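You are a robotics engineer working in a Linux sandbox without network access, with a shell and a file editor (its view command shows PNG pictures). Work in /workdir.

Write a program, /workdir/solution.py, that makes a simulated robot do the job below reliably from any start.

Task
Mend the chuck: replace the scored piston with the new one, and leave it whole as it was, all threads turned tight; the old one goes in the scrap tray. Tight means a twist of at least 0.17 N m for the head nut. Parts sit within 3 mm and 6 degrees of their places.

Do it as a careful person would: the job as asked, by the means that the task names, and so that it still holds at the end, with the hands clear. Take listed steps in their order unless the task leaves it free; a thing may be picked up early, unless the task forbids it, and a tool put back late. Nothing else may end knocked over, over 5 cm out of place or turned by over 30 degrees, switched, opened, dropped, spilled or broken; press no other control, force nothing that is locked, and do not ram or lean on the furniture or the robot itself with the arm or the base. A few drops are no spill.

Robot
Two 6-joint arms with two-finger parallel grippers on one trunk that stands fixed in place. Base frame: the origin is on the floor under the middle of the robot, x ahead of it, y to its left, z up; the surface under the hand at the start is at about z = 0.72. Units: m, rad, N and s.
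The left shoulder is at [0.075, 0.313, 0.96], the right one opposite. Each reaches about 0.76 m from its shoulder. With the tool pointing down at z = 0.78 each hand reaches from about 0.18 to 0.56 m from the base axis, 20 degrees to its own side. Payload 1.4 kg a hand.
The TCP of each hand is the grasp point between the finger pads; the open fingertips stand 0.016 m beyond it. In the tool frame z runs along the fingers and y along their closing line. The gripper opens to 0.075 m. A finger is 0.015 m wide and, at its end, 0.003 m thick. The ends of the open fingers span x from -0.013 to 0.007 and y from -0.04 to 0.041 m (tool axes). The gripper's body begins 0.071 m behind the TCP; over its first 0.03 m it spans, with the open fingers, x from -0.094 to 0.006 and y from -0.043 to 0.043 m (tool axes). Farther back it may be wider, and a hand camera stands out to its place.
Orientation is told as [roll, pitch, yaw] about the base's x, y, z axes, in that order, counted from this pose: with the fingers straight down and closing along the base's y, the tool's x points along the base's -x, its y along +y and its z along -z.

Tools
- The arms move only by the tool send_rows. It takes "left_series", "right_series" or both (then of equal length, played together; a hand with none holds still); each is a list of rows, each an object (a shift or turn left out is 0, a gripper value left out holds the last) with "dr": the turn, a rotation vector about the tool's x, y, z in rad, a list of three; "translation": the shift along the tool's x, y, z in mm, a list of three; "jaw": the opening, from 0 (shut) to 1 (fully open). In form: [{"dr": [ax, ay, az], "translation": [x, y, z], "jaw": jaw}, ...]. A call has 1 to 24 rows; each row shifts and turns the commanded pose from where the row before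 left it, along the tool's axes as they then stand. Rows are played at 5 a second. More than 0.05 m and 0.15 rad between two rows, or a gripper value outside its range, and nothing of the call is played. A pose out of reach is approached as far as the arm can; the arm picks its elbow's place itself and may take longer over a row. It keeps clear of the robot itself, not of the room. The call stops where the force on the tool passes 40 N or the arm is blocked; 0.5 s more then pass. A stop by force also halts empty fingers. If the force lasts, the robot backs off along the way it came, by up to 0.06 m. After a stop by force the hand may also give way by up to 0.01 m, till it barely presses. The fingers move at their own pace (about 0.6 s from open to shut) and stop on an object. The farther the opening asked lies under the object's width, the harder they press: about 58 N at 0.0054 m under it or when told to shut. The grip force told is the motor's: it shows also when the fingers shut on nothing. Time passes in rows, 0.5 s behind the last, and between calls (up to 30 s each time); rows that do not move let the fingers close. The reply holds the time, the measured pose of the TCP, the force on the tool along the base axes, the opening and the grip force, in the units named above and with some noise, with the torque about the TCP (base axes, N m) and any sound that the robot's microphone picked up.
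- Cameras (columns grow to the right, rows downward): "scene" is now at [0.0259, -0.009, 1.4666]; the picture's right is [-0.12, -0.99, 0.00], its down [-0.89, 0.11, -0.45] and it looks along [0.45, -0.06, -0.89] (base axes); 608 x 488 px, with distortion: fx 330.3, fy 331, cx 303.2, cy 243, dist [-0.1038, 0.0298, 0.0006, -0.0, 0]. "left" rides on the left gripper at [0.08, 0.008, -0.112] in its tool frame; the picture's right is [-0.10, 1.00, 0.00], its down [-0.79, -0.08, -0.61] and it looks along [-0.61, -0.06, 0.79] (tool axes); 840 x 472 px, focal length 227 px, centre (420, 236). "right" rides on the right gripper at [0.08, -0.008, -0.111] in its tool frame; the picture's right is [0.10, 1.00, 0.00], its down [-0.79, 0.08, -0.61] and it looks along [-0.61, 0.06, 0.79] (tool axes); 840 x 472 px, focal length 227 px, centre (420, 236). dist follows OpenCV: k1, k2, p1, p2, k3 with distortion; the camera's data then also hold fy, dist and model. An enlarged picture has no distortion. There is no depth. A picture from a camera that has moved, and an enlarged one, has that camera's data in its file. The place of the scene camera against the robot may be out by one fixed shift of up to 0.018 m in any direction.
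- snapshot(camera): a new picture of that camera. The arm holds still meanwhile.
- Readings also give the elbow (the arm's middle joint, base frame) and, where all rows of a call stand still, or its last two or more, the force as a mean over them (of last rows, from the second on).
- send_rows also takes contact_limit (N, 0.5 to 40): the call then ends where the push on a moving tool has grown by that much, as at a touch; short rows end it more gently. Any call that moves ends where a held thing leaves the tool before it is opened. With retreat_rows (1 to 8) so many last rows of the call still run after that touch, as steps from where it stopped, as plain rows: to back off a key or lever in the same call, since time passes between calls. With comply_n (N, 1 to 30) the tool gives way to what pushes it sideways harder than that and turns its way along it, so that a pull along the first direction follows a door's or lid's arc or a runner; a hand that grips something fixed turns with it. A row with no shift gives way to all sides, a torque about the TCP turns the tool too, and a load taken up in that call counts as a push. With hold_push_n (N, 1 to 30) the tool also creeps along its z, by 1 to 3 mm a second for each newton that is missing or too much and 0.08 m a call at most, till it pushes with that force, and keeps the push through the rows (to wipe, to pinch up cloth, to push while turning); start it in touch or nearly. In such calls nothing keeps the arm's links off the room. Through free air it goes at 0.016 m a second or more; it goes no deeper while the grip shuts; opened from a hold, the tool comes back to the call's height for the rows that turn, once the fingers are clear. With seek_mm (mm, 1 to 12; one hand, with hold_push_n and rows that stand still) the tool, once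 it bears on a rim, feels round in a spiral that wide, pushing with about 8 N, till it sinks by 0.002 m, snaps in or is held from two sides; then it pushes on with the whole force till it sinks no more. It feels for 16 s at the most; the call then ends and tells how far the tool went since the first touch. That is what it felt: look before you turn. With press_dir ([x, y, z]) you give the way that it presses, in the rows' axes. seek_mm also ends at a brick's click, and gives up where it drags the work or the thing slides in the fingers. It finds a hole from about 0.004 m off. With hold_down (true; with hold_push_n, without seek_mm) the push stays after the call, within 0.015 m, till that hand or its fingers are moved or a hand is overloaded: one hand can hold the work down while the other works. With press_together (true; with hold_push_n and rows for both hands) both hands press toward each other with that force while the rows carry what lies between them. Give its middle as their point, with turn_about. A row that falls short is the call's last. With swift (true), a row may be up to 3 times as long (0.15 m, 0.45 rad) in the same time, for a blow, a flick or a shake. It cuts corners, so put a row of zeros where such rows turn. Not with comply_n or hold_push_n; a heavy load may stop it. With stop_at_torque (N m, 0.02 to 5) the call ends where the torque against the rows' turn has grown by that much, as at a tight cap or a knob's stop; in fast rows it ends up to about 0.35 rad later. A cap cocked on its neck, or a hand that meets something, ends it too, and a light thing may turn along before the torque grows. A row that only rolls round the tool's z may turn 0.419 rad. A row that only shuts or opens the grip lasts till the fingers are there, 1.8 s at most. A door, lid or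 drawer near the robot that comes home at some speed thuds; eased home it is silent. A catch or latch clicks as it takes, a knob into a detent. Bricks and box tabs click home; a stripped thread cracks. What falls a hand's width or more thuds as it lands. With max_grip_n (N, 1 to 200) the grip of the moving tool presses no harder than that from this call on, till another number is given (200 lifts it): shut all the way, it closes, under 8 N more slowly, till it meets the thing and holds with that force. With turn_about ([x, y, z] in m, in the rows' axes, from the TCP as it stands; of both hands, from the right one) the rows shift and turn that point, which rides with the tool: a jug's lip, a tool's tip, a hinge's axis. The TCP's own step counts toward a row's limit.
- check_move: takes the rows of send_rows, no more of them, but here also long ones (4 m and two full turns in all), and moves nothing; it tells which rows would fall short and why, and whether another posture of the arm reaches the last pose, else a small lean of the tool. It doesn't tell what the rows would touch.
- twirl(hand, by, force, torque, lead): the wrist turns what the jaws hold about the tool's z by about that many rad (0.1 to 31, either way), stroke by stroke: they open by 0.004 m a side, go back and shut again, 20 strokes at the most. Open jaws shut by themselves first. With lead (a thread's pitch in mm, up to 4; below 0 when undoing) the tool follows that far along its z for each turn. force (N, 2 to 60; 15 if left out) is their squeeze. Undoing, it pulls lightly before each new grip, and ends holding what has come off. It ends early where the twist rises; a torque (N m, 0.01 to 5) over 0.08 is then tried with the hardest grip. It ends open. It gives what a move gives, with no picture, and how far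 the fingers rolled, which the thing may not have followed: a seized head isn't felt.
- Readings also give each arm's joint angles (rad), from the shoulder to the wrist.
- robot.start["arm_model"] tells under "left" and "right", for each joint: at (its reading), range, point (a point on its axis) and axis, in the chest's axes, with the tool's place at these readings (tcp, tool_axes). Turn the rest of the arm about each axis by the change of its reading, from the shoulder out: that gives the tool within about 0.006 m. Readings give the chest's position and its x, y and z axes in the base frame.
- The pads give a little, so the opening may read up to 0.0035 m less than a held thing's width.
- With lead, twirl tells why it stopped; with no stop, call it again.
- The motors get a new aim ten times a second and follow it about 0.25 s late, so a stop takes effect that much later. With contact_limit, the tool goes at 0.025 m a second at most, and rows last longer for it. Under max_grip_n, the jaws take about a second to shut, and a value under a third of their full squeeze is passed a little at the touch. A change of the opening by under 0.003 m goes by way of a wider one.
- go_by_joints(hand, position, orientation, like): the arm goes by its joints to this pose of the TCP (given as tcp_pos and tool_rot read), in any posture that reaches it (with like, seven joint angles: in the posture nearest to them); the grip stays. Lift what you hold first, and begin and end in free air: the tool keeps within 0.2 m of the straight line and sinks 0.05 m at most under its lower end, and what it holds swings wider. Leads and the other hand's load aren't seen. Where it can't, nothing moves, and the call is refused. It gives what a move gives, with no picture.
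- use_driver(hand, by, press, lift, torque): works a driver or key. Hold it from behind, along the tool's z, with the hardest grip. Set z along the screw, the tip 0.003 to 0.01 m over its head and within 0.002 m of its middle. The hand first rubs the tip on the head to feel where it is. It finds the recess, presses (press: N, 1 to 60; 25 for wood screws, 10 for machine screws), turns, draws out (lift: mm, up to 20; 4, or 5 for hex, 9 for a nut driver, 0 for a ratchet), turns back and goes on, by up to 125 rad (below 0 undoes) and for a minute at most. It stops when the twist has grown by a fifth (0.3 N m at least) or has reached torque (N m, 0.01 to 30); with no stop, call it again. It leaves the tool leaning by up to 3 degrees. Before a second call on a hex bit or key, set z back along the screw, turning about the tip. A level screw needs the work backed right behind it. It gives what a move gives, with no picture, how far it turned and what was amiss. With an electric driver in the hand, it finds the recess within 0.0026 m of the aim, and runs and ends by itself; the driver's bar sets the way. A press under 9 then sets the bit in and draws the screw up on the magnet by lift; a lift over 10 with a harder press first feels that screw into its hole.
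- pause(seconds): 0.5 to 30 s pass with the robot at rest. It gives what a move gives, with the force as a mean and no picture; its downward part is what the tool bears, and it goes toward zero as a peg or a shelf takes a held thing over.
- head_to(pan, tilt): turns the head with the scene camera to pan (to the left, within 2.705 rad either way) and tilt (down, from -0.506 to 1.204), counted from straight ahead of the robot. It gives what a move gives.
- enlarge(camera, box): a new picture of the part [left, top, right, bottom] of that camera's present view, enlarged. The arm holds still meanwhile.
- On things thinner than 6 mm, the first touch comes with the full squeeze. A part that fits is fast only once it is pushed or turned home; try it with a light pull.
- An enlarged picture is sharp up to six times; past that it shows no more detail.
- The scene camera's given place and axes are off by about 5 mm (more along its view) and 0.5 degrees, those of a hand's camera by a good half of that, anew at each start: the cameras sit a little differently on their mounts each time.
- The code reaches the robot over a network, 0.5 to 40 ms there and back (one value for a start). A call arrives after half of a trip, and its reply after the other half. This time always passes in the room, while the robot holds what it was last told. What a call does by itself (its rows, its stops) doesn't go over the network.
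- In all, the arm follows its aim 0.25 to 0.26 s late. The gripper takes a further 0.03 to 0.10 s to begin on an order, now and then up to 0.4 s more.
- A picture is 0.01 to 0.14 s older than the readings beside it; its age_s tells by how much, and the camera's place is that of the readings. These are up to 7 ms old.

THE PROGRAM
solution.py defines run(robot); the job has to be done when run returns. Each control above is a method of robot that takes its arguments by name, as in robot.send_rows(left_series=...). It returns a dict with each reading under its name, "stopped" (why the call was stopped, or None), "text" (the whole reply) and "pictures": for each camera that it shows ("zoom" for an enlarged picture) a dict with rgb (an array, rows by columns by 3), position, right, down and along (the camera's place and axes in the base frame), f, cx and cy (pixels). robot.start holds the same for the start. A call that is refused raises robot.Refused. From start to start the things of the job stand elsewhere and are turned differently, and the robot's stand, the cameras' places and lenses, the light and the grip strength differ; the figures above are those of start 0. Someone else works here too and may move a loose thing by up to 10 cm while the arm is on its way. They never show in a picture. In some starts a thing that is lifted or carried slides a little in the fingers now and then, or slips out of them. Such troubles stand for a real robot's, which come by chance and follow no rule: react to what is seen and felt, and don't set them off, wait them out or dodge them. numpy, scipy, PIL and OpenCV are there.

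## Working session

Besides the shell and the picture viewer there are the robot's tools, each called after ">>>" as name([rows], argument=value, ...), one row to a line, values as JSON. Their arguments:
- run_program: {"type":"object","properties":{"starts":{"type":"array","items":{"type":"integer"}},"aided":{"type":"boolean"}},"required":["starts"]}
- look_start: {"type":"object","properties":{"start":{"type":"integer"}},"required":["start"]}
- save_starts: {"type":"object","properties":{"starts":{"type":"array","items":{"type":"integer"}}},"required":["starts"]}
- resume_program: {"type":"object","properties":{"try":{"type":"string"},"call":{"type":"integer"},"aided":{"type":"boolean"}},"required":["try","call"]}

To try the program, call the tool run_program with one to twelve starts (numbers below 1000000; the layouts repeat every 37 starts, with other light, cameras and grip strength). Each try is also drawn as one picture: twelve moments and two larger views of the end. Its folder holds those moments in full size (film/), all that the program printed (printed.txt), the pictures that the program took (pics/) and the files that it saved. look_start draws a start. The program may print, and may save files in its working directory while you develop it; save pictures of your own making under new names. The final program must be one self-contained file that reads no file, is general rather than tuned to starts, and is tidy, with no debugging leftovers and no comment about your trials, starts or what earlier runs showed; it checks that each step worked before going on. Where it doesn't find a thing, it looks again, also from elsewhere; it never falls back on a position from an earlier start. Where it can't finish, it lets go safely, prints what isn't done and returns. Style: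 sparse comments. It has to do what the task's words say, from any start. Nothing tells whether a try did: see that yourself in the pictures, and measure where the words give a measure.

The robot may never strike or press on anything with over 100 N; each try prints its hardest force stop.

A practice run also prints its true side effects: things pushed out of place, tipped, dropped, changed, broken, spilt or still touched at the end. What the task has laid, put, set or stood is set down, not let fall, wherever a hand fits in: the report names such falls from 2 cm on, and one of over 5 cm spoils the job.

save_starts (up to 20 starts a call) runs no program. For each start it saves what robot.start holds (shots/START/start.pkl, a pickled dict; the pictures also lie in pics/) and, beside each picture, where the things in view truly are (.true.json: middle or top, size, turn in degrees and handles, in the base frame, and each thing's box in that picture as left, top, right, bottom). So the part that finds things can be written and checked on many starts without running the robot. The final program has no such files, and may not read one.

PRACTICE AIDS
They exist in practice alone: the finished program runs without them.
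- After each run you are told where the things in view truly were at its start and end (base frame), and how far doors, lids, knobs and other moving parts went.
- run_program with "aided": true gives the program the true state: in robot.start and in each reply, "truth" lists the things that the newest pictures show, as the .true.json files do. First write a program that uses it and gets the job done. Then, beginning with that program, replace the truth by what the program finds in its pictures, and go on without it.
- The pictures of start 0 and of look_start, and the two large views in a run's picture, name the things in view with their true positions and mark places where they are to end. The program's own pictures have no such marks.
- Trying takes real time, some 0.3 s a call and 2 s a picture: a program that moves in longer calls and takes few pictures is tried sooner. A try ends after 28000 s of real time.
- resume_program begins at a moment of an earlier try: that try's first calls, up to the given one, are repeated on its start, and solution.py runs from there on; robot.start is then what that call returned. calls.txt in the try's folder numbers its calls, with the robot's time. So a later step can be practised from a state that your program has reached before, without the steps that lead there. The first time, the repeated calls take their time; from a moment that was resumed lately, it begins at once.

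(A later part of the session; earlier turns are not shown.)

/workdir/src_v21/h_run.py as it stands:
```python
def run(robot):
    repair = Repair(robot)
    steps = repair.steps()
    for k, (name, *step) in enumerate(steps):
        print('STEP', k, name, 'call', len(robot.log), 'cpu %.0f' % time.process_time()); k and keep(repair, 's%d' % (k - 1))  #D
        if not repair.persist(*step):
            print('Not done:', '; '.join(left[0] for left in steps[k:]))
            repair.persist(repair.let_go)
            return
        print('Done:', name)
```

View /tmp/m.png

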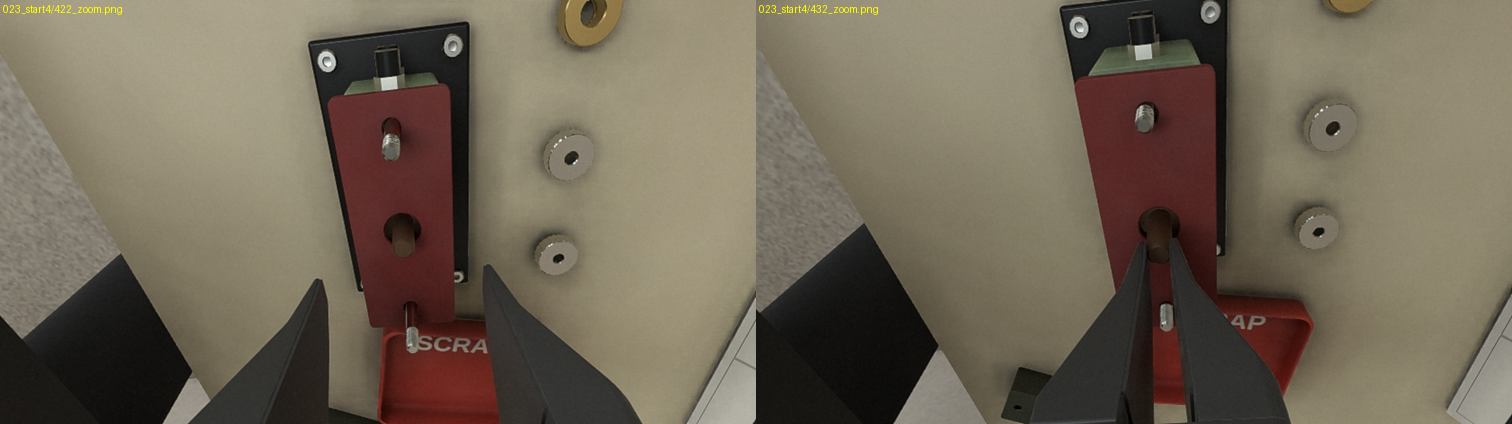

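```bash
cd /workdir && ls && wc -l src/*.py && cat mk.sh && cat src/a_geom.py src/c_kin.py
```

```text
__pycache__
cal6.pkl
cmdlog.py
dev.py
ds.py
ed.py
exp
finger.pkl
lg.py
mk.sh
mkset.py
mock.py
model0.py
mont.py
moved.py
pic.py
pics
pre.py
replay.py
rs.py
runs
s14.pkl
shots
solution.py
src
src_v21
start0
t1.py
t10.py
t11.py
t12.py
t13.py
t14.py
t15.py
t16.py
t17.py
t18.py
t19.py
t2.py
t20.py
t21.py
t22.py
t23.py
t24.py
t3.py
t30.py
t31.py
t32.py
t33.py
t34.py
t35.py
t36.py
t4.py
t5.py
t6.py
t7.py
t8.py
t9.py
tab.py
  106 src/a_geom.py
   78 src/b2_parts.py
  280 src/b_vision.py
   52 src/c_kin.py
  260 src/d_arm.py
   98 src/e_scene.py
  362 src/f_bench.py
  667 src/g_job.py
   10 src/h_run.py
 1913 total
#!/bin/bash
S="src/a_geom.py src/b_vision.py src/b2_parts.py src/c_kin.py src/d_arm.py src/e_scene.py src/f_bench.py src/g_job.py src/h_run.py"
if [ "$1" = final ]; then for f in $S; do grep -v '#D$' $f; [ $f = src/h_run.py ] || { echo; echo; }; done > solution.py
else for f in $S exp/log.py "$@"; do cat $f; echo; echo; done > solution.py; fi
python3 -m py_compile solution.py
from itertools import product
from types import SimpleNamespace

import cv2
import numpy as np
from scipy.spatial.transform import Rotation

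# Lengths are in mm and poses are 4x4 matrices; the robot's metres are converted at its calls.
DOWN = np.diag([-1.0, 1.0, -1.0])
UP = np.array([0.0, 0.0, 1.0])
DEG = np.pi / 180


def rot(vector):
    return cv2.Rodrigues(np.array(vector, float))[0]


def rotvec(matrix):
    return Rotation.from_matrix(matrix).as_rotvec()


def pose(position=(0, 0, 0), axes=None):
    T = np.eye(4)
    T[:3, 3] = position
    if axes is not None:
        T[:3, :3] = axes
    return T


def upright(position, yaw=0.0):
    return pose(position, rot(UP * yaw))


def inv(T):
    return pose(-T[:3, :3].T @ T[:3, 3], T[:3, :3].T)


def apply(T, points):
    return np.asarray(points, float) @ T[:3, :3].T + T[:3, 3]


def nudged(T, step):
    """T shifted by step[:3] and turned about its own origin by step[3:], in the outer axes."""
    return pose(T[:3, 3] + step[:3], rot(step[3:]) @ T[:3, :3])


def gap(A, B):
    """The step that nudges B to A."""
    return np.r_[A[:3, 3] - B[:3, 3], rotvec(A[:3, :3] @ B[:3, :3].T)]


def lever(arm):
    """Tells a step about one point as a step about another, which lies this far from it."""
    carry = np.eye(6)
    carry[:3, 3:] = np.cross(np.eye(3), arm).T
    return carry


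def raised(T, height):
    return pose(T[:3, 3] + UP * height, T[:3, :3])


def backed(tool, distance):
    """The tool drawn off what it holds, as nearly upwards as its fingers allow."""
    return pose(tool[:3, 3] + level_about(tool[:3, 1])[:, 2] * distance, tool[:3, :3])


def level_about(y):
    """Axes with this y, and z as nearly up as it can be."""
    x = np.cross(y, UP) / norm(np.cross(y, UP))
    return np.c_[x, y, np.cross(x, y)]


def norm(v):
    return np.linalg.norm(v, axis=-1)


def wrap(angle, period=2 * np.pi):
    return (angle + period / 2) % period - period / 2


def yaw_of(T):
    return np.arctan2(T[1, 0], T[0, 0])


def heading(tool):
    """The yaw of a hand, whatever its lean."""
    return np.arctan2(-tool[0, 1], tool[1, 1])


def tilt_of(T):
    return np.arccos(np.clip(T[2, 2], -1, 1))


def between(A, B, pace, spin):
    """Poses on the straight way from A to B, at most these mm and rad apart."""
    step = gap(B, A)
    n = int(max(norm(step[:3]) / pace, norm(step[3:]) / spin)) + 1
    return [nudged(A, step * (k + 1) / n) for k in range(n)]


def eased(path):
    """The same path with a gentle start and end, so that the soft arm does not swing."""
    n = len(path)
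    at = np.convolve(np.clip(np.arange(-4, n + 4), 0, n - 1), np.ones(5) / 5, 'valid')
    return list(np.array([np.interp(at, np.arange(n), column) for column in np.transpose(path)]).T)
# ---------------------------------------------------------------- kinematics

class Chain:
    """An arm's six joints, as the robot's own model tells them."""
    JOINTS = [0, 1, 3, 4, 5, 6]

    def __init__(self, start, side):
        model = start['arm_model'][side]
        chest = pose(np.array(start['chest position']) * 1000)
        self.at, self.range = np.array(model['at'])[self.JOINTS], np.array(model['range'])[self.JOINTS]
        self.points = apply(chest, np.array(model['point'])[self.JOINTS] * 1000)
        axes = np.array(model['axis'])[self.JOINTS]
        self.axes = axes / norm(axes)[:, None]
        tool_axes = Rotation.from_matrix(np.array(model['tool_axes']).T).as_matrix()
        self.tool = chest @ pose(np.array(model['tcp']) * 1000, tool_axes)

    def frames(self, q):
        """The tool's pose, and a point on each joint's axis with its direction."""
        T, points, axes = np.eye(4), [], []
        for p, a, turn in zip(self.points, self.axes, q - self.at):
            points.append(apply(T, p))
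            axes.append(T[:3, :3] @ a)
            R = rot(a * turn)
            T = T @ pose(p - R @ p, R)
        return T @ self.tool, np.array(points), np.array(axes)

    def forward(self, q):
        T, points, axes = self.frames(q)
        return T, np.c_[np.cross(axes, T[:3, 3] - points), axes].T

    def solve(self, goal, q):
        """The joint angles that come nearest to a pose of the tool, and whether they reach it."""
        weight = np.r_[1, 1, 1, 200, 200, 200.0]
        for _ in range(15):
            T, J = self.forward(q)
            miss, J = gap(goal, T) * weight, J * weight[:, None]
            if norm(miss) < 0.05:
                return q, True
            step = np.linalg.solve(J.T @ J + 20 * np.eye(6), J.T @ miss)
            q = np.clip(q + step / max(1, abs(step).max() / 0.5), *self.range.T)
        return q, False

    def guess(self, goal):
        """Joint angles to start solving from: the arm points at the wrist, with the elbow up."""
        wrist = apply(goal, (-44, 0, -170)) - self.points[0]
        bearing = np.arctan2(wrist[1], wrist[0])
        roll = np.clip(wrap(heading(goal) - bearing), *self.range[5])
        return np.array([-bearing, 0.8, 1.2, 1.0, np.pi / 2, roll])

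    def room(self, q):
        """How far the joints are from their ends, and the elbow from being stretched."""
        return min((q - self.range[:, 0]).min(), (self.range[:, 1] - q).min(), (q[2] - 0.3) / 3)
```

```bash
cd /workdir && cat src/d_arm.py
```

```text
# ---------------------------------------------------------------- an arm

MOUNTS = {'left': pose((80.1, 7.85, -111.1), rot(np.radians([-28.45, -31.38, 91.75]))),
          'right': pose((80.1, -7.85, -111.1), rot(np.radians([-30.57, -27.75, 81.09])))}
OPEN = 75.0


class Trouble(Exception):
    """A step did not work."""


def hand(tip, yaw, lean=0.0):
    """The tool's pose with its fingertips at this point, leaning towards its camera's side."""
    axes = rot(UP * yaw) @ DOWN @ rot((0, -lean, 0))
    return pose(np.array(tip) + UP * 2.5 * abs(np.sin(lean)), axes) @ pose((-6 * np.sin(lean), 0, -TIP))


class Arm:
    """Moves a hand to true poses, learning from its camera how far the motors' readings are out."""
    PLAY = np.radians([0.145, 0, 0, 0, 0.06, 0.02])
    STICK = np.radians([0.07, 0.28, 0.15, 0.11, 0.09, 0.17])
    DRAG = np.radians([0.14, 0.11, 0.11, 0.22, 0.22, 0.04])
    TRIM = np.r_[[8.0] * 3, [1.2 * DEG] * 3]
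    STRIDE = np.array([0.1, 0.1, 0.15, 0.2, 0.25, 0.5])
    SPRING = 1000 * np.array([80, 80, 80, 10, 10, 10.0])
    MIDDLE = np.array([0.35, 0.6, 1.5, 1.1, 1.57, 0.0])
    # The joints' offsets and their change with the angle, sag, the base's shift and tilt, the tool's shift and turn.
    DOUBT = np.r_[[0.8 * DEG] * 3, [2.5 * DEG] * 3, [0.4 * DEG] * 6, [0.6 * DEG] * 3, 16, 16, 6, [0.8 * DEG] * 2, [0.5] * 3, [0.1 * DEG] * 3]
    USUAL = np.r_[[0] * 12, [1.4 * DEG] * 3, [0] * 11]

    def __init__(self, robot, side):
        self.robot, self.side = robot, side
        self.chain, self.mount = Chain(robot.start, side), MOUNTS[side]
        self.lens = robot.start['pictures'][side]
        middle = hand(self.chain.points[0] * (0, 0.5, 0) + (375, 0, 800), 0)
        on_average = self.error_terms(self.chain.solve(middle, self.chain.guess(middle))[0])[:3] / [[7], [7], [2]]
        self.info, self.pull = np.diag(1 / self.DOUBT ** 2) + on_average.T @ on_average, self.USUAL / self.DOUBT ** 2
        self.errors = np.linalg.solve(self.info, self.pull)
        self.links = self.chain.at
        self.fix_at, self.fix_rest = self.chain.tool, np.zeros(6)
        self.take(robot.start)
        self.told_mount = inv(self.read) @ camera_pose(self.lens)
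        self.aim, self.trim, self.push = self.read, np.zeros(6), 0.0
        self.part, self.sighted, self.parked = None, False, False

    def take(self, reply):
        told = {key[len(self.side) + 1:]: value for key, value in reply.items() if key.startswith(self.side + '_')}
        self.read = pose(np.array(told['tcp_pos']) * 1000, Rotation.from_euler('xyz', told['tool_rot']).as_matrix() @ DOWN)
        self.q = np.array(told['joint angles'])[Chain.JOINTS]
        self.links = np.clip(self.links, self.q - self.PLAY, self.q + self.PLAY)
        self.force, self.moment = np.array(told['force']), np.array(told['moment'])
        self.width, self.squeeze = told['grip_width'] * 1000, told['finger_force']

    def error_terms(self, q):
        T, points, axes = self.chain.frames(q)
        J = np.c_[np.cross(axes, T[:3, 3] - points), axes].T
        load = (np.cross(apply(T, (-44, 0, -130)) - points, -UP) * axes).sum(1) / 1000
        base = lever(T[:3, 3] - points[0])[:, :5]
        return np.hstack([J, J * np.sin(q - self.MIDDLE), (J * load)[:, 1:4], base, np.kron(np.eye(2), T[:3, :3])])

    def error(self, read, q):
        away = gap(read, self.fix_at)
        fresh = np.exp(-(norm(away[:3]) / 100) ** 2 - (norm(away[3:]) / 0.8) ** 2)
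        return self.error_terms(q) @ self.errors + fresh * self.fix_rest

    @property
    def T(self):
        """The best guess of the tool's true pose."""
        return nudged(self.read, self.error(self.read, self.q) + self.chain.forward(self.q)[1] @ (self.links - self.q))

    def learn(self, true, doubt):
        terms = self.error_terms(self.q)
        seen = gap(true, self.read) - terms[:, :6] @ (self.links - self.q)
        scatter = np.linalg.inv(stiffness(0.55, 0.1))
        away = gap(self.read, self.fix_at)
        news = np.clip(norm(away[:3]) / 30 + norm(away[3:]) / 0.3, 0.1, 1)
        weight = news * np.linalg.inv(doubt + scatter)
        self.info += terms.T @ weight @ terms
        self.pull += terms.T @ weight @ seen
        self.errors = np.linalg.solve(self.info, self.pull)
        self.fix_at, self.fix_rest = self.read, scatter @ np.linalg.solve(doubt + scatter, seen - terms @ self.errors)

    def doubt(self):
        terms = self.error_terms(self.q)
        return terms @ np.linalg.solve(self.info, terms.T) + np.linalg.inv(stiffness(1.0, 0.25))

    def joints_for(self, goal, q=None):
        """The joint angles at which the tool truly has this pose, or None if it is out of reach."""
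        if q is None:
            q = self.chain.solve(goal, self.chain.guess(goal))[0]
        read = goal
        for _ in range(3):
            read = nudged(goal, -self.error(read, q))
            q, reached = self.chain.solve(read, q)
        return q if reached else None

    def room(self, *goals):
        """The least room that the joints have left at these poses; below zero if one is out of reach."""
        least, q = np.pi, None
        for goal in goals:
            q = self.joints_for(goal, q)
            if q is None:
                return -1.0
            least = min(least, self.chain.room(q))
        return least

    def bearing(self, point):
        return np.arctan2(*(point - self.chain.points[0])[1::-1])

    def play(self, aims, jaw=None, rest=0, **options):
        """Send the aim through these poses, one row each."""
        rows, last = [], self.aim
        for aim in aims:
            step = inv(last) @ aim
            rows.append({'translation': step[:3, 3].tolist(), 'dr': rotvec(step[:3, :3]).tolist()})
            last = aim
        rows += [{'translation': [0, 0, 0]} for _ in range(rest)]
        if jaw is not None:
            rows[0]['jaw'] = float(np.clip(jaw / OPEN, 0, 1))
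        for first in range(0, len(rows), 24):
            reply = self.robot.send_rows(**{self.side + '_series': rows[first:first + 24]}, **options)
            self.take(reply)
            self.aim = ([self.aim] + aims)[:first + 25][-1]
            stopped = reply['stopped'] or 'out of reach' in reply['text']
            if stopped:
                self.aim, self.trim, self.push = self.read, np.zeros(6), 0.0
            if self.part and not self.part.fills(self):
                raise self.give_up().lost('has slipped')
            if stopped:
                raise Trouble(f"the {self.side} arm stopped: {reply['stopped'] or 'out of reach'}")

    def carry_along(self):
        self.part.T = self.T @ self.part.in_hand
        self.part.yaw = yaw_of(self.part.T)

    def give_up(self):
        """No longer count the part as held; tells which it was."""
        self.carry_along()
        part, self.part = self.part, None
        return part

    def steady(self):
        """Wait for the arm to stop swinging."""
        for _ in range(6):
            before = self.read
            self.play([], rest=1)
            if norm(gap(self.read, before)[:3]) < 0.5:
                break

    def steer(self, path, push=0.0, lead=1.0, **options):
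        """Lead the joints along a path, aiming ahead of each by what friction, load and a push hold back."""
        aims, run = [self.aim], np.zeros(6)
        for last, q, down in zip(path, path[1:], np.linspace(self.push, push, len(path))[1:]):
            run = np.where(run * (q - last) < 0, np.clip(run, -0.05 * DEG, 0.05 * DEG), run) + q - last
            ahead = lead * ((self.STICK + self.PLAY) * np.clip(run / (0.05 * DEG), -1, 1) + self.DRAG * np.tanh(run / (1.5 * DEG)))
            ahead += self.chain.forward(q)[1][2] * ((self.part.weight if self.part else 0) - down) / self.SPRING
            aims += between(aims[-1], nudged(self.chain.frames(q + ahead)[0], self.trim), 48, 0.44 if options.get('swift') else 0.148)
        self.push = push
        self.play(aims[1:], **options)
        if self.q[2] < 45 * DEG:
            self.steady()

    def line(self, goals, pace, spin=0.13, start=None):
        """The joints' path along straight lines through these true poses."""
        poses = [self.T if start is None else start]
        for goal in goals:
            poses += between(poses[-1], goal, pace, spin)
        path = [self.chain.solve(self.read, self.q)[0] + self.links - self.q if start is None else self.posture(start)]
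        for A, B in zip(poses, poses[1:]):
            q = self.posture(B, path[-1])
            n = int(max(abs(q - path[-1]) / self.STRIDE)) + 1
            path += [self.posture(nudged(A, gap(B, A) * k / n), q) for k in range(1, n)] + [q]
        return path

    def posture(self, goal, q=None):
        q = self.joints_for(goal, q)
        if q is None:
            raise Trouble(f'the {self.side} hand does not reach its goal')
        return q

    def go(self, *goals, pace=10.0, spin=0.13, **options):
        self.steer(self.line(goals, pace, spin), **options)

    def arc(self, a, b, pace=30.0):
        """The joints' shortest path from one posture to another."""
        step = gap(self.chain.frames(b)[0], self.chain.frames(a)[0])
        n = int(max(norm(step[:3]) / pace, norm(step[3:]) / 0.12, abs(b - a).max() / 0.14)) + 1
        return list(np.linspace(a, b, n + 1))

    def true_pose(self, q):
        read = self.chain.frames(q)[0]
        return nudged(read, self.error(read, q))

    def settle(self, goal, within=0.6, tries=8, pace=10.0):
        """In free air, work against friction and load until the tool rests at the goal."""
        trim, lead, before = self.trim, 1.0, np.zeros(6)
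        for k in range(tries + 1):
            miss = drift = gap(self.T, goal)
            if miss[:3] @ before[:3] < -0.6 * before[:3] @ before[:3]:
                lead, drift = 0.65 * lead, (miss + before) / 2
            if k:
                size = np.r_[drift[:3] / 3, drift[3:] / (0.8 * DEG)] ** 2
                step = np.clip(drift * (0.15 + 0.7 * size / (1 + size)), -self.TRIM / 2, self.TRIM / 2)
                self.trim, before = np.clip(self.trim - step, -self.TRIM, self.TRIM), miss
            limit = within * (1 + k / tries)
            if norm(miss[:2]) < limit and abs(miss[2]) < 0.5 + limit and norm(miss[3:]) < 1.5 * limit * DEG:
                return
            if k > 4 and norm(drift[:3]) > 5:
                show(self, 'BLOCKED %s' % (miss / U))  #D
                self.trim = trim
                raise Trouble(f'something is in the way of the {self.side} hand')
            if k < tries:
                self.go(goal, pace=pace, lead=lead)
        print('  unsettled', len(self.robot.log), miss / U)  #D

    def jaws(self, width, **options):
        self.play([], jaw=width, rest=1, **options)

    def still_picture(self, box):
        """An enlarged picture, taken anew if the arm has swayed since it was last read."""
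        for _ in range(4):
            picture = self.robot.enlarge(camera=self.side, box=box)['pictures']['zoom']
            sway = gap(camera_pose(picture) @ inv(self.told_mount), self.read)
            self.told_mount = inv(self.read) @ camera_pose(picture)
            if norm(sway[:3]) < 1.6:
                break
            print('  sway', sway / U)  #D
            self.steady()
        return picture

    def look(self, points, margin=6):
        """An enlarged picture of these points from the hand's camera, or None if they are out of its view."""
        p = apply(inv(self.T @ self.mount), points)
        pixels = p[:, :2] / np.maximum(p[:, 2:], 10) * self.lens['f'] + (self.lens['cx'], self.lens['cy'])
        low, high = np.maximum(pixels.min(0) - margin, 0), np.minimum(pixels.max(0) + margin, self.lens['rgb'].shape[1::-1])
        if np.any(high - low < 12):
            return None
        shot = Shot(self.still_picture([int(v) for v in (*low, *high)]), self.mount)
        shot.width = self.width
        finger = np.vstack([(-45, 0, -50), FINGER, (7, 25, -75), (-45, 0, -75)]) + (0, self.width / 2, 0)
        palm = np.array([(-45, -75, -18), (-45, 75, -18), (10, 75, -160), (10, -75, -160)])
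        for outline in (finger, finger * (1, -1, 1), palm):
            cv2.fillPoly(shot.hidden, [shot.project(outline).astype(np.int32)], 1)
        shot.hidden = cv2.dilate(shot.hidden, np.ones((9, 9), np.uint8))
        shot.T = self.T @ self.mount
        return shot

    def find_mount(self):
        """Measure where the camera sits from the fingers that it sees."""
        shots = []
        for width in (20, OPEN):
            self.jaws(width)
            shot = self.look(apply(self.T, [(6, y, z) for y in (-48, 48) for z in (22, -40)]))
            shot.T, shot.hidden = self.mount, shot.hidden * 0
            shots.append(shot)
        fit = Fit(shots, FINGER, np.eye(4), stiffness(4, 0.3), search=9, slack=3, trace=FingerOutline)
        print('mount', fit.score, gap(fit.T, np.eye(4)) / U)  #D
        if fit.score > 0.5:
            self.mount = inv(fit.T) @ self.mount
        return fit.score > 0.5
```

```bash
cd /workdir && cat src/b_vision.py src/b2_parts.py
```

```text
# ---------------------------------------------------------------- shapes and their edges

MIX = np.array([[0.3, 0.5, 0.2], [2.0, -2.0, 0.0], [1.0, 1.0, -2.0]], np.float32).T


def tone(rgb):
    """Log brightness and two log colour ratios: steps in these ignore exposure and colour cast."""
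    return np.log(np.asarray(rgb, np.float32) + 14) @ MIX


class Solid:
    """A convex upright prism: the corners of a polygon (or one point), rounded off by a radius."""

    def __init__(self, stuff, corners, radius, z0, z1, rims=(0, 1), spacing=None):
        self.stuff, self.radius, self.z, self.rims, self.spacing = stuff, radius, (z0, z1), rims, spacing
        self.corners = np.array(corners, float).reshape(-1, 2)
        self.round = len(self.corners) == 1
        spacing = spacing or (1.6 if self.round else 3.0)
        if self.round:
            a = np.linspace(0, 2 * np.pi, max(10, int(6.3 * radius / spacing)), endpoint=False)
            out = np.c_[np.cos(a), np.sin(a)]
            outline = self.corners + radius * out
        else:
            outline, out, facets = [], [], []
            for p, q in zip(self.corners, np.roll(self.corners, -1, 0)):
                n = max(1, int(norm(q - p) / spacing))
                side = np.array([q[1] - p[1], p[0] - q[0]]) / norm(q - p)
                outline += [p + (q - p) * (k + 0.5) / n + radius * side for k in range(n)]
                out += [side] * n
                facets.append(side)
            if radius:
                facets += [(np.cos(a), np.sin(a)) for a in np.radians([30, 60, 120, 150, 210, 240, 300, 330])]
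            outline, out, self.facets = np.array(outline), np.array(out), np.array(facets)
            self.offsets = (self.facets @ self.corners.T).max(1) + radius
        along = np.c_[-out[:, 1], out[:, 0], np.zeros(len(out))]
        self.points = np.vstack([np.zeros((0, 3))] + [np.c_[outline, np.full(len(out), self.z[k])] for k in rims])
        self.along = np.tile(along, (len(rims), 1))
        n = int((z1 - z0) / spacing)
        self.levels = z0 + (z1 - z0) * (np.arange(n) + 0.5) / max(n, 1)

    def edges(self, eye):
        d = self.corners - eye[:2]
        if not len(self.levels) or norm(d).min() <= self.radius + 0.1:
            return self.points, self.along
        middle = np.arctan2(*d.mean(0)[::-1])
        bearing = middle + wrap(np.arctan2(d[:, 1], d[:, 0]) - middle)
        points = [self.points]
        for sign in (1, -1):
            graze = bearing + sign * np.arcsin(self.radius / norm(d))
            k = np.argmax(sign * graze)
            xy = self.corners[k] + sign * self.radius * np.array([-np.sin(graze[k]), np.cos(graze[k])])
            points.append(np.c_[np.tile(xy, (len(self.levels), 1)), self.levels])
        return np.vstack(points), np.vstack([self.along, np.tile(UP, (2 * len(self.levels), 1))])

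    def moved(self, shift):
        return Solid(self.stuff, self.corners + shift[:2], self.radius, *np.add(self.z, shift[2]), self.rims, self.spacing)

    def hull(self):
        a = np.radians(np.arange(0, 360, 30))
        ring = (self.corners[:, None] + self.radius * np.c_[np.cos(a), np.sin(a)]).reshape(-1, 2)
        return np.vstack([np.c_[ring, np.full(len(ring), z)] for z in self.z])

    def depth_of(self, points):
        flat, z = points[:, :2], points[:, 2]
        across = self.radius - norm(flat - self.corners[0]) if self.round else (self.offsets - flat @ self.facets.T).min(1)
        return np.min([across, z - self.z[0], self.z[1] - z], 0)

    def hit(self, eye, rays):
        """Depth at which each ray enters (inf for a miss), and whether it does so through the side."""
        with np.errstate(divide='ignore', invalid='ignore'):
            ta, tb = (self.z[0] - eye[2]) / rays[:, 2], (self.z[1] - eye[2]) / rays[:, 2]
            if self.round:
                o, d = eye[:2] - self.corners[0], rays[:, :2]
                a, b = (d * d).sum(1), d @ o
                root = np.sqrt(b * b - a * (o @ o - self.radius ** 2))
                enter, leave = (-b - root) / a, (-b + root) / a
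            else:
                rate = rays[:, :2] @ self.facets.T
                t = (self.offsets - self.facets @ eye[:2]) / rate
                enter, leave = np.where(rate < 0, t, -np.inf).max(1), np.where(rate >= 0, t, np.inf).min(1)
            flat = np.minimum(ta, tb)
            first = np.maximum(enter, flat)
            inside = (first < np.minimum(leave, np.maximum(ta, tb))) & (first > 0)
        return np.where(inside, first, np.inf), enter > flat


def disc(stuff, diameter, z0, z1, at=(0, 0), **more):
    return Solid(stuff, [at], diameter / 2, z0, z1, **more)


def slab(stuff, length, width, radius, z0, z1, at=(0, 0), **more):
    corners = np.array([(1, 1), (-1, 1), (-1, -1), (1, -1)]) * (length / 2 - radius, width / 2 - radius)
    return Solid(stuff, corners + at, radius, z0, z1, **more)


def hole(diameter, z, at=(0, 0), stuff='hole'):
    return disc(stuff, diameter, z - 0.03, z + 0.03, at, rims=(1,), spacing=1.2)


def is_round(solids):
    return not any(solid.corners.any() for solid in solids)


class Shot:
    """A picture without distortion; T is the camera's pose in the frame that things are told in."""

    def __init__(self, picture, T=None):
        self.rgb = np.asarray(picture['rgb'], np.uint8)
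        self.f, self.centre = float(picture['f']), np.array([picture['cx'], picture['cy']]) - 0.5
        self.T = camera_pose(picture) if T is None else T
        self.size = np.array(self.rgb.shape[1::-1])
        self.smooth = cv2.GaussianBlur(self.rgb.astype(np.float32), (0, 0), 0.7)
        self.tone = tone(self.smooth)
        self.hidden, self.softened = np.zeros(self.rgb.shape[:2], np.uint8), {}

    def soft(self, sigma):
        if sigma not in self.softened:
            self.softened[sigma] = cv2.GaussianBlur(self.tone, (0, 0), sigma)
        return self.softened[sigma]

    def project(self, points):
        p = apply(inv(self.T), points)
        return self.centre + self.f * p[..., :2] / np.maximum(p[..., 2:], 1.0)

    def rays(self, pixels):
        flat = (np.asarray(pixels, float) - self.centre) / self.f
        return np.concatenate([flat, np.ones(flat.shape[:-1] + (1,))], -1) @ self.T[:3, :3].T

    def on_level(self, pixels, z):
        rays = self.rays(pixels)
        return self.T[:3, 3] + rays * (z - self.T[2, 3]) / rays[..., 2:]

    def shows(self, pixels, border=4):
        inside = np.all((pixels > border) & (pixels < self.size - 1 - border), -1)
        at = np.clip(np.nan_to_num(pixels), 0, self.size - 1).astype(int)
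        return inside & (self.hidden[at[..., 1], at[..., 0]] == 0)


def camera_pose(picture):
    axes = Rotation.from_matrix(np.array([picture['right'], picture['down'], picture['along']], float).T)
    return pose(np.array(picture['position']) * 1000, axes.as_matrix())


def sample(image, pixels):
    pixels = np.ascontiguousarray(pixels, np.float32)
    return cv2.remap(image, pixels, None, cv2.INTER_LINEAR, borderMode=cv2.BORDER_REPLICATE)


def cast(shot, bodies, pixels):
    """For each pixel the depth, a number for the face that it shows, and that face's row of LOOKS."""
    rays = shot.rays(pixels)
    depth = np.full(len(rays), 1e6)
    face, look = np.full(len(rays), -2), np.zeros(len(rays), int)
    count = 0
    for solids, T in bodies:
        eye, local = apply(inv(T), shot.T[:3, 3]), rays @ T[:3, :3]
        for solid in solids:
            t, side = solid.hit(eye, local)
            nearer = t < depth
            depth[nearer] = t[nearer]
            face[nearer] = 2 * count + side[nearer]
            look[nearer] = 2 * STUFF_ROW[solid.stuff] + side[nearer]
            count += 1
    return depth, face, look


class Outline:
    """The edge points of a body that a shot should show, each with the step in tone expected across it."""

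    def __init__(self, shot, solids, T, others=()):
        eye = apply(inv(T), shot.T[:3, 3])
        found = [solid.edges(eye) for solid in solids]
        points, along = np.vstack([e[0] for e in found]), np.vstack([e[1] for e in found])
        owner = np.repeat(np.arange(len(solids)), [len(e[0]) for e in found])
        pixels = shot.project(apply(T, points))
        tangent = shot.project(apply(T, points + 0.1 * along)) - pixels
        depth = apply(inv(shot.T) @ T, points)[:, 2]
        scale = shot.f / np.maximum(depth, 1.0)
        keep = shot.shows(pixels) & (depth > 20) & (norm(tangent) > 0.025 * scale)
        normal = tangent[:, ::-1] * (1, -1) / np.maximum(norm(tangent), 1e-9)[:, None]
        points, owner, pixels, normal, depth, scale = (v[keep] for v in (points, owner, pixels, normal, depth, scale))
        aside = normal * np.maximum(0.4 * scale, 1.5)[:, None]
        deep, face, look = (v.reshape(2, -1) for v in cast(shot, [(solids, T), *others], np.vstack([pixels + aside, pixels - aside])))
        own = face // 2 == owner
        flush = (look[0] == look[1]) & (abs(deep[0] - deep[1]) < 2)
        keep = ~flush & (face[0] != face[1]) & np.any(own & (abs(deep - depth) < 5), 0) & np.all(own | (deep > depth - 2.5), 0)
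        self.points, self.owner, self.pixels, self.normal = points[keep], owner[keep], pixels[keep], normal[keep]
        self.look = look[:, keep]
        floor = cast(shot, others, shot.project(apply(T, [(10 * a, 10 * b, 0) for a, b in SIGNS])))[2]
        plus, minus = (LOOKS + np.outer(SHINE, TINTS[floor].mean(0)))[self.look]
        self.step = plus[:, :3] - minus[:, :3]
        self.spread = np.sqrt(plus[:, 3:] ** 2 + minus[:, 3:] ** 2 + (0.35 * self.step) ** 2)

    def likeness(self, steps, faint=0.09):
        """How well measured steps (points x places x 3) suit each edge point, from 0 to 1."""
        power = (steps * steps).sum(-1)
        misfit = (((steps - 0.85 * self.step[:, None]) / self.spread[:, None]) ** 2).sum(-1)
        return power ** 2 / (power ** 2 + faint ** 4) / (1 + misfit / 5) ** 2

    def candidates(self, shot, reach):
        """Offsets along each normal at which the picture has an edge, and their likeness."""
        t = np.arange(-reach - 4, reach + 5)
        line = self.pixels[:, None] + t[None, :, None] * self.normal[:, None]
        tangent = (self.normal[:, ::-1] * (1, -1))[:, None]
        colours = sum(sample(shot.smooth, line + k * tangent) for k in (-1.5, 0, 1.5)) / 3
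        slope, profile = norm((colours[:, 4:-2] - colours[:, 2:-4]) @ MIX), tone(colours)
        steps = (profile[:, 6:-2] + profile[:, 7:-1] - profile[:, 2:-6] - profile[:, 1:-7]) / 2
        left, mid, right = slope[:, :-2], slope[:, 1:-1], slope[:, 2:]
        peak = (mid > left) & (mid >= right) & shot.shows(line[:, 4:-4])
        offset = t[4:-4] + np.where(peak, 0.5 * (left - right) / np.minimum(left - 2 * mid + right, -1e-6), 0)
        return offset, self.likeness(steps) * peak * mid ** 2 / (mid ** 2 + 3.5 ** 2)

    def scan(self, shot, reach, stride):
        """Mean likeness for each shift of the whole outline on a grid: the shifts and their scores."""
        grid = np.arange(-(reach // stride), reach // stride + 1) * stride
        shifts = np.stack(np.meshgrid(grid, grid), -1).reshape(-1, 2).astype(np.float32)
        shifts = shifts[norm(shifts) <= reach]
        soft = shot.soft(0.4 * stride)
        at = self.pixels.astype(np.float32)[:, None] + shifts
        aside = (self.normal * (1.5 + 0.5 * stride)).astype(np.float32)[:, None]
        return shifts, self.likeness(sample(soft, at + aside) - sample(soft, at - aside)).mean(0)


def stiffness(shift, turn):
    """Information matrix of a pose known to within these mm and degrees (one value or one per axis)."""
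    return np.diag(1 / np.r_[np.ones(3) * shift, np.ones(3) * turn * DEG] ** 2)


class Fit:
    """Pose T of a body, drawn from a guess onto the edges in one or more shots."""

    def __init__(self, shots, solids, guess, prior, others=(), search=0.0, slack=1.5, trace=Outline):
        self.T, self.score, self.count, self.info = guess, 0.0, 0, np.zeros((6, 6))
        scale = [s.f / max(apply(inv(s.T), guess[:3, 3])[2], 50.0) for s in shots]
        if trace is Outline and is_round(solids):
            prior = prior + 1e9 * np.outer(*[np.r_[0, 0, 0, guess[:3, 2]]] * 2)
        if search:
            self.slide(shots[0], trace(shots[0], solids, guess, others), search * scale[0], prior)
        for wide in (slack, slack / 2.5, 0.0):
            self.outlines = [trace(s, solids, self.T, others) for s in shots]
            self.count = sum(len(o.points) for o in self.outlines)
            if self.count < 12:
                self.score = 0.0
                return
            seen = [(s, o, max(wide * k, 1.3)) for s, o, k in zip(shots, self.outlines, scale) if len(o.points)]
            found = [o.candidates(s, int(2.5 * blur + 2)) for s, o, blur in seen]
            for shrink in (1, 1, 0.85, 0.7, 0.6, 0.6):
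                self.info, pull, total = np.zeros((6, 6)), np.zeros(6), 0.0
                for (s, o, blur), (offset, like) in zip(seen, found):
                    J, moved = self.linear(s, o)
                    miss = offset - moved[:, None]
                    w = like * np.exp(-0.5 * (miss / max(blur * shrink, 1.1)) ** 2)
                    o.miss = (w * miss).sum(1) / (w.sum(1) + 1e-9)
                    o.weight = w.sum(1) / (w.sum(1) + 0.15)
                    self.info += J.T @ (J * o.weight[:, None]) / blur ** 2
                    pull += J.T @ (o.weight * o.miss) / blur ** 2
                    total += o.weight.sum()
                self.T = nudged(self.T, np.linalg.solve(self.info + prior, pull + prior @ gap(guess, self.T)))
            self.score = total / self.count

    @property
    def merit(self):
        """The score, less where little of the body shows."""
        return self.score * self.count / (self.count + 10)

    def linear(self, shot, outline):
        """How far each edge point moves along its normal for a nudge of the body, and how far it has."""
        world = apply(self.T, outline.points)
        p = apply(inv(shot.T), world)
        n = outline.normal
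        g = np.c_[n, -(n * p[:, :2]).sum(1) / p[:, 2]] * (shot.f / p[:, 2:]) @ shot.T[:3, :3].T
        return np.c_[g, np.cross(world - self.T[:3, 3], g)], ((shot.project(world) - outline.pixels) * n).sum(1)

    def slide(self, shot, outline, reach, prior):
        if len(outline.points) >= 12:
            shifts, scores = outline.scan(shot, reach, max(2, int(reach / 14)))
            best = shifts[np.argmax(scores * (1 - 0.15 * (norm(shifts) / reach) ** 2))]
            J = self.linear(shot, outline)[0][:, :3]
            step = np.linalg.solve(J.T @ J / len(J) + prior[:3, :3], J.T @ (outline.normal @ best) / len(J))
            self.T = nudged(self.T, np.r_[step, 0, 0, 0])
# ---------------------------------------------------------------- the parts

# Colour of the top and of the side, and how much brightness and hue vary.
STUFF = {
    'table': ((205, 185, 145), (205, 185, 145), 0.25, 0.08),
    'black': ((40, 38, 33), (35, 33, 28), 0.3, 0.1),
    'body': ((155, 162, 120), (110, 113, 78), 0.25, 0.1),
    'label': ((165, 152, 127), (165, 152, 127), 0.2, 0.08),
    'gasket': ((110, 42, 34), (88, 35, 27), 0.25, 0.2),
    'head': ((80, 80, 64), (64, 59, 42), 0.25, 0.1),
    'steel': ((185, 170, 146), (150, 132, 100), 0.4, 0.12),
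    'mirror': ((160, 146, 128), (160, 142, 110), 0.6, 0.25),
    'rust': ((100, 72, 49), (86, 60, 39), 0.25, 0.12),
    'brass': ((175, 138, 80), (190, 148, 76), 0.42, 0.15),
    'ring': ((60, 75, 90), (60, 75, 90), 0.35, 0.4),
    'red': ((160, 52, 40), (130, 42, 33), 0.25, 0.3),
    'blue': ((78, 100, 126), (62, 78, 98), 0.25, 0.3),
    'hole': ((35, 30, 22), (35, 30, 22), 0.6, 0.2),
    'finger': ((55, 52, 47), (55, 52, 47), 0.3, 0.1),
}
STUFF_ROW = {name: k for k, name in enumerate(STUFF)}
LOOKS = np.array([[*tone(v[side]), v[2], v[3], v[3]] for v in STUFF.values() for side in (0, 1)], np.float32)
# The sides of bare metal take on the colour of what it stands on, more or less.
SHINE = np.array([side * (name in ('mirror', 'rust', 'brass')) for name in STUFF for side in (0, 1)])
TINTS = (LOOKS - LOOKS[0])[:, :3] * np.repeat([name in ('red', 'blue', 'gasket') for name in STUFF], 2)[:, None]
TINTS = np.c_[TINTS, 0.15 * abs(TINTS)]

TABLE = 720.0
STUDS = [(-45.0, 0.0), (45.0, 0.0)]
SIGNS = [(1, 1), (-1, 1), (-1, -1), (1, -1)]
BODY = [slab('black', 148.9, 78.4, 1.5, 0, 8.4), slab('body', 112.2, 44.5, 3, 8.4, 66),
        slab('label', 60.1, 0.2, 0, 21.6, 50, (0, -22.3)), hole(25.4, 66),
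        *[disc('steel', 9.1, 8.4, 11.7, (66.35 * a, 31.25 * b)) for a, b in SIGNS],
        *[disc('steel', 5.8, 92, 104.4, at, rims=(1,)) for at in STUDS]]
# The studs' shanks and the air fittings show no dependable edges, but a hand has to keep clear of them.
FITTINGS = [slab('black', 24, 36, 1, 8.4, 58, (-67, 0)), *[disc('steel', 6, 66, 104, at) for at in STUDS]]
GASKET = [slab('gasket', 116, 48, 3, 0.2, 4.9), hole(17.3, 4.9), *[hole(7.6, 4.9, at) for at in STUDS]]
JAW = np.array([(16.6, 0), (26.9, 0), (26.9, 12.8), (11.25, 12.8)])
HEAD = [slab('head', 112, 44, 3, 0, 26), hole(12, 26), *[hole(7.4, 26, at) for at in STUDS],
        *[Solid('black', (JAW * (a, b))[::a * b], 0, 26, 34) for a, b in SIGNS]]
NUT = [disc('mirror', 25, 8.5, 17.2, rims=(0,)), disc('mirror', 24.5, 17.2, 17.8, rims=(1,)),
       disc('mirror', 13, 0, 8.5, rims=(0,)), hole(6.7, 17.8), hole(6.7, 0)]
BUSH = [disc('brass', 26, 4.5, 15), disc('brass', 16, 0, 4.5, rims=(0,)), hole(11.2, 15), hole(11.2, 0)]


def piston(stuff, seals):
    return [disc(stuff, 23.9, 0.8, 16), disc(seals, 24.1, 3.2, 6.1), disc(seals, 24.1, 10.2, 13.1),
            disc(stuff, 10, 16, 42.5, rims=(0,)), disc(stuff, 7.6, 42.5, 44, rims=(1,))]


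def tray(stuff, length, width, height):
    walls = [slab(stuff, length - 20, 3.5, 0, 0, height, (0, s * (width / 2 - 1.75))) for s in (1, -1)]
    walls += [slab(stuff, 3.5, width - 20, 0, 0, height, (s * (length / 2 - 1.75), 0)) for s in (1, -1)]
    return [slab(stuff, length - 1, width - 1, 12, 0, 4, rims=()), *walls]


# The outline of a finger as its own hand's camera sees it, from the pad's far edge round the tip.
FINGER = np.array([(-30.7, 0.05, -21.2), (-24.7, 0.05, -9.7), (-17.6, 0.05, 1.6), (-11.3, 0.05, 9.1), (-4.2, 0.05, 16.4),
                   (7.5, 0.05, 15.25), (6.17, 0.6, 15.38), (6.17, 2.0, 15.38), (6.18, 2.94, 13.87), (6.27, 4.82, 3.32),
                   (6.37, 6.92, -8.75), (6.4, 7.83, -12.77), (6.5, 12.84, -24.84), (6.6, 17.82, -36.91),
                   (6.67, 21.2, -44.95), (6.72, 23.03, -50.99)])
FINGER_SAMPLES = (5, 5, 5, 5, 5, 0, 5, 0, 10, 10, 3, 10, 10, 6, 4)
TIP = 16.0


class FingerOutline(Outline):
    def __init__(self, shot, corners, T, others=()):
        spans = list(zip(corners[:-1], corners[1:], FINGER_SAMPLES))
        points = np.array([a + (b - a) * (k + 0.5) / n for a, b, n in spans for k in range(n)]) + (0, shot.width / 2, 0)
        along = np.array([(b - a) / norm(b - a) for a, b, n in spans for _ in range(n)])
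        points, along = np.vstack([points, points * (1, -1, 1)]), np.vstack([along, along * (-1, 1, -1)])
        pixels = shot.project(apply(T, points))
        tangent = shot.project(apply(T, points + 0.1 * along)) - pixels
        keep = shot.shows(pixels)
        self.points, self.pixels = points[keep], pixels[keep]
        self.normal = (tangent[:, ::-1] * (1, -1) / norm(tangent)[:, None])[keep]
        step = LOOKS[0, :3] - LOOKS[2 * STUFF_ROW['finger'], :3]
        self.step, self.spread = np.tile(step, (keep.sum(), 1)), np.tile((0.6, 0.4, 0.4), (keep.sum(), 1))
```

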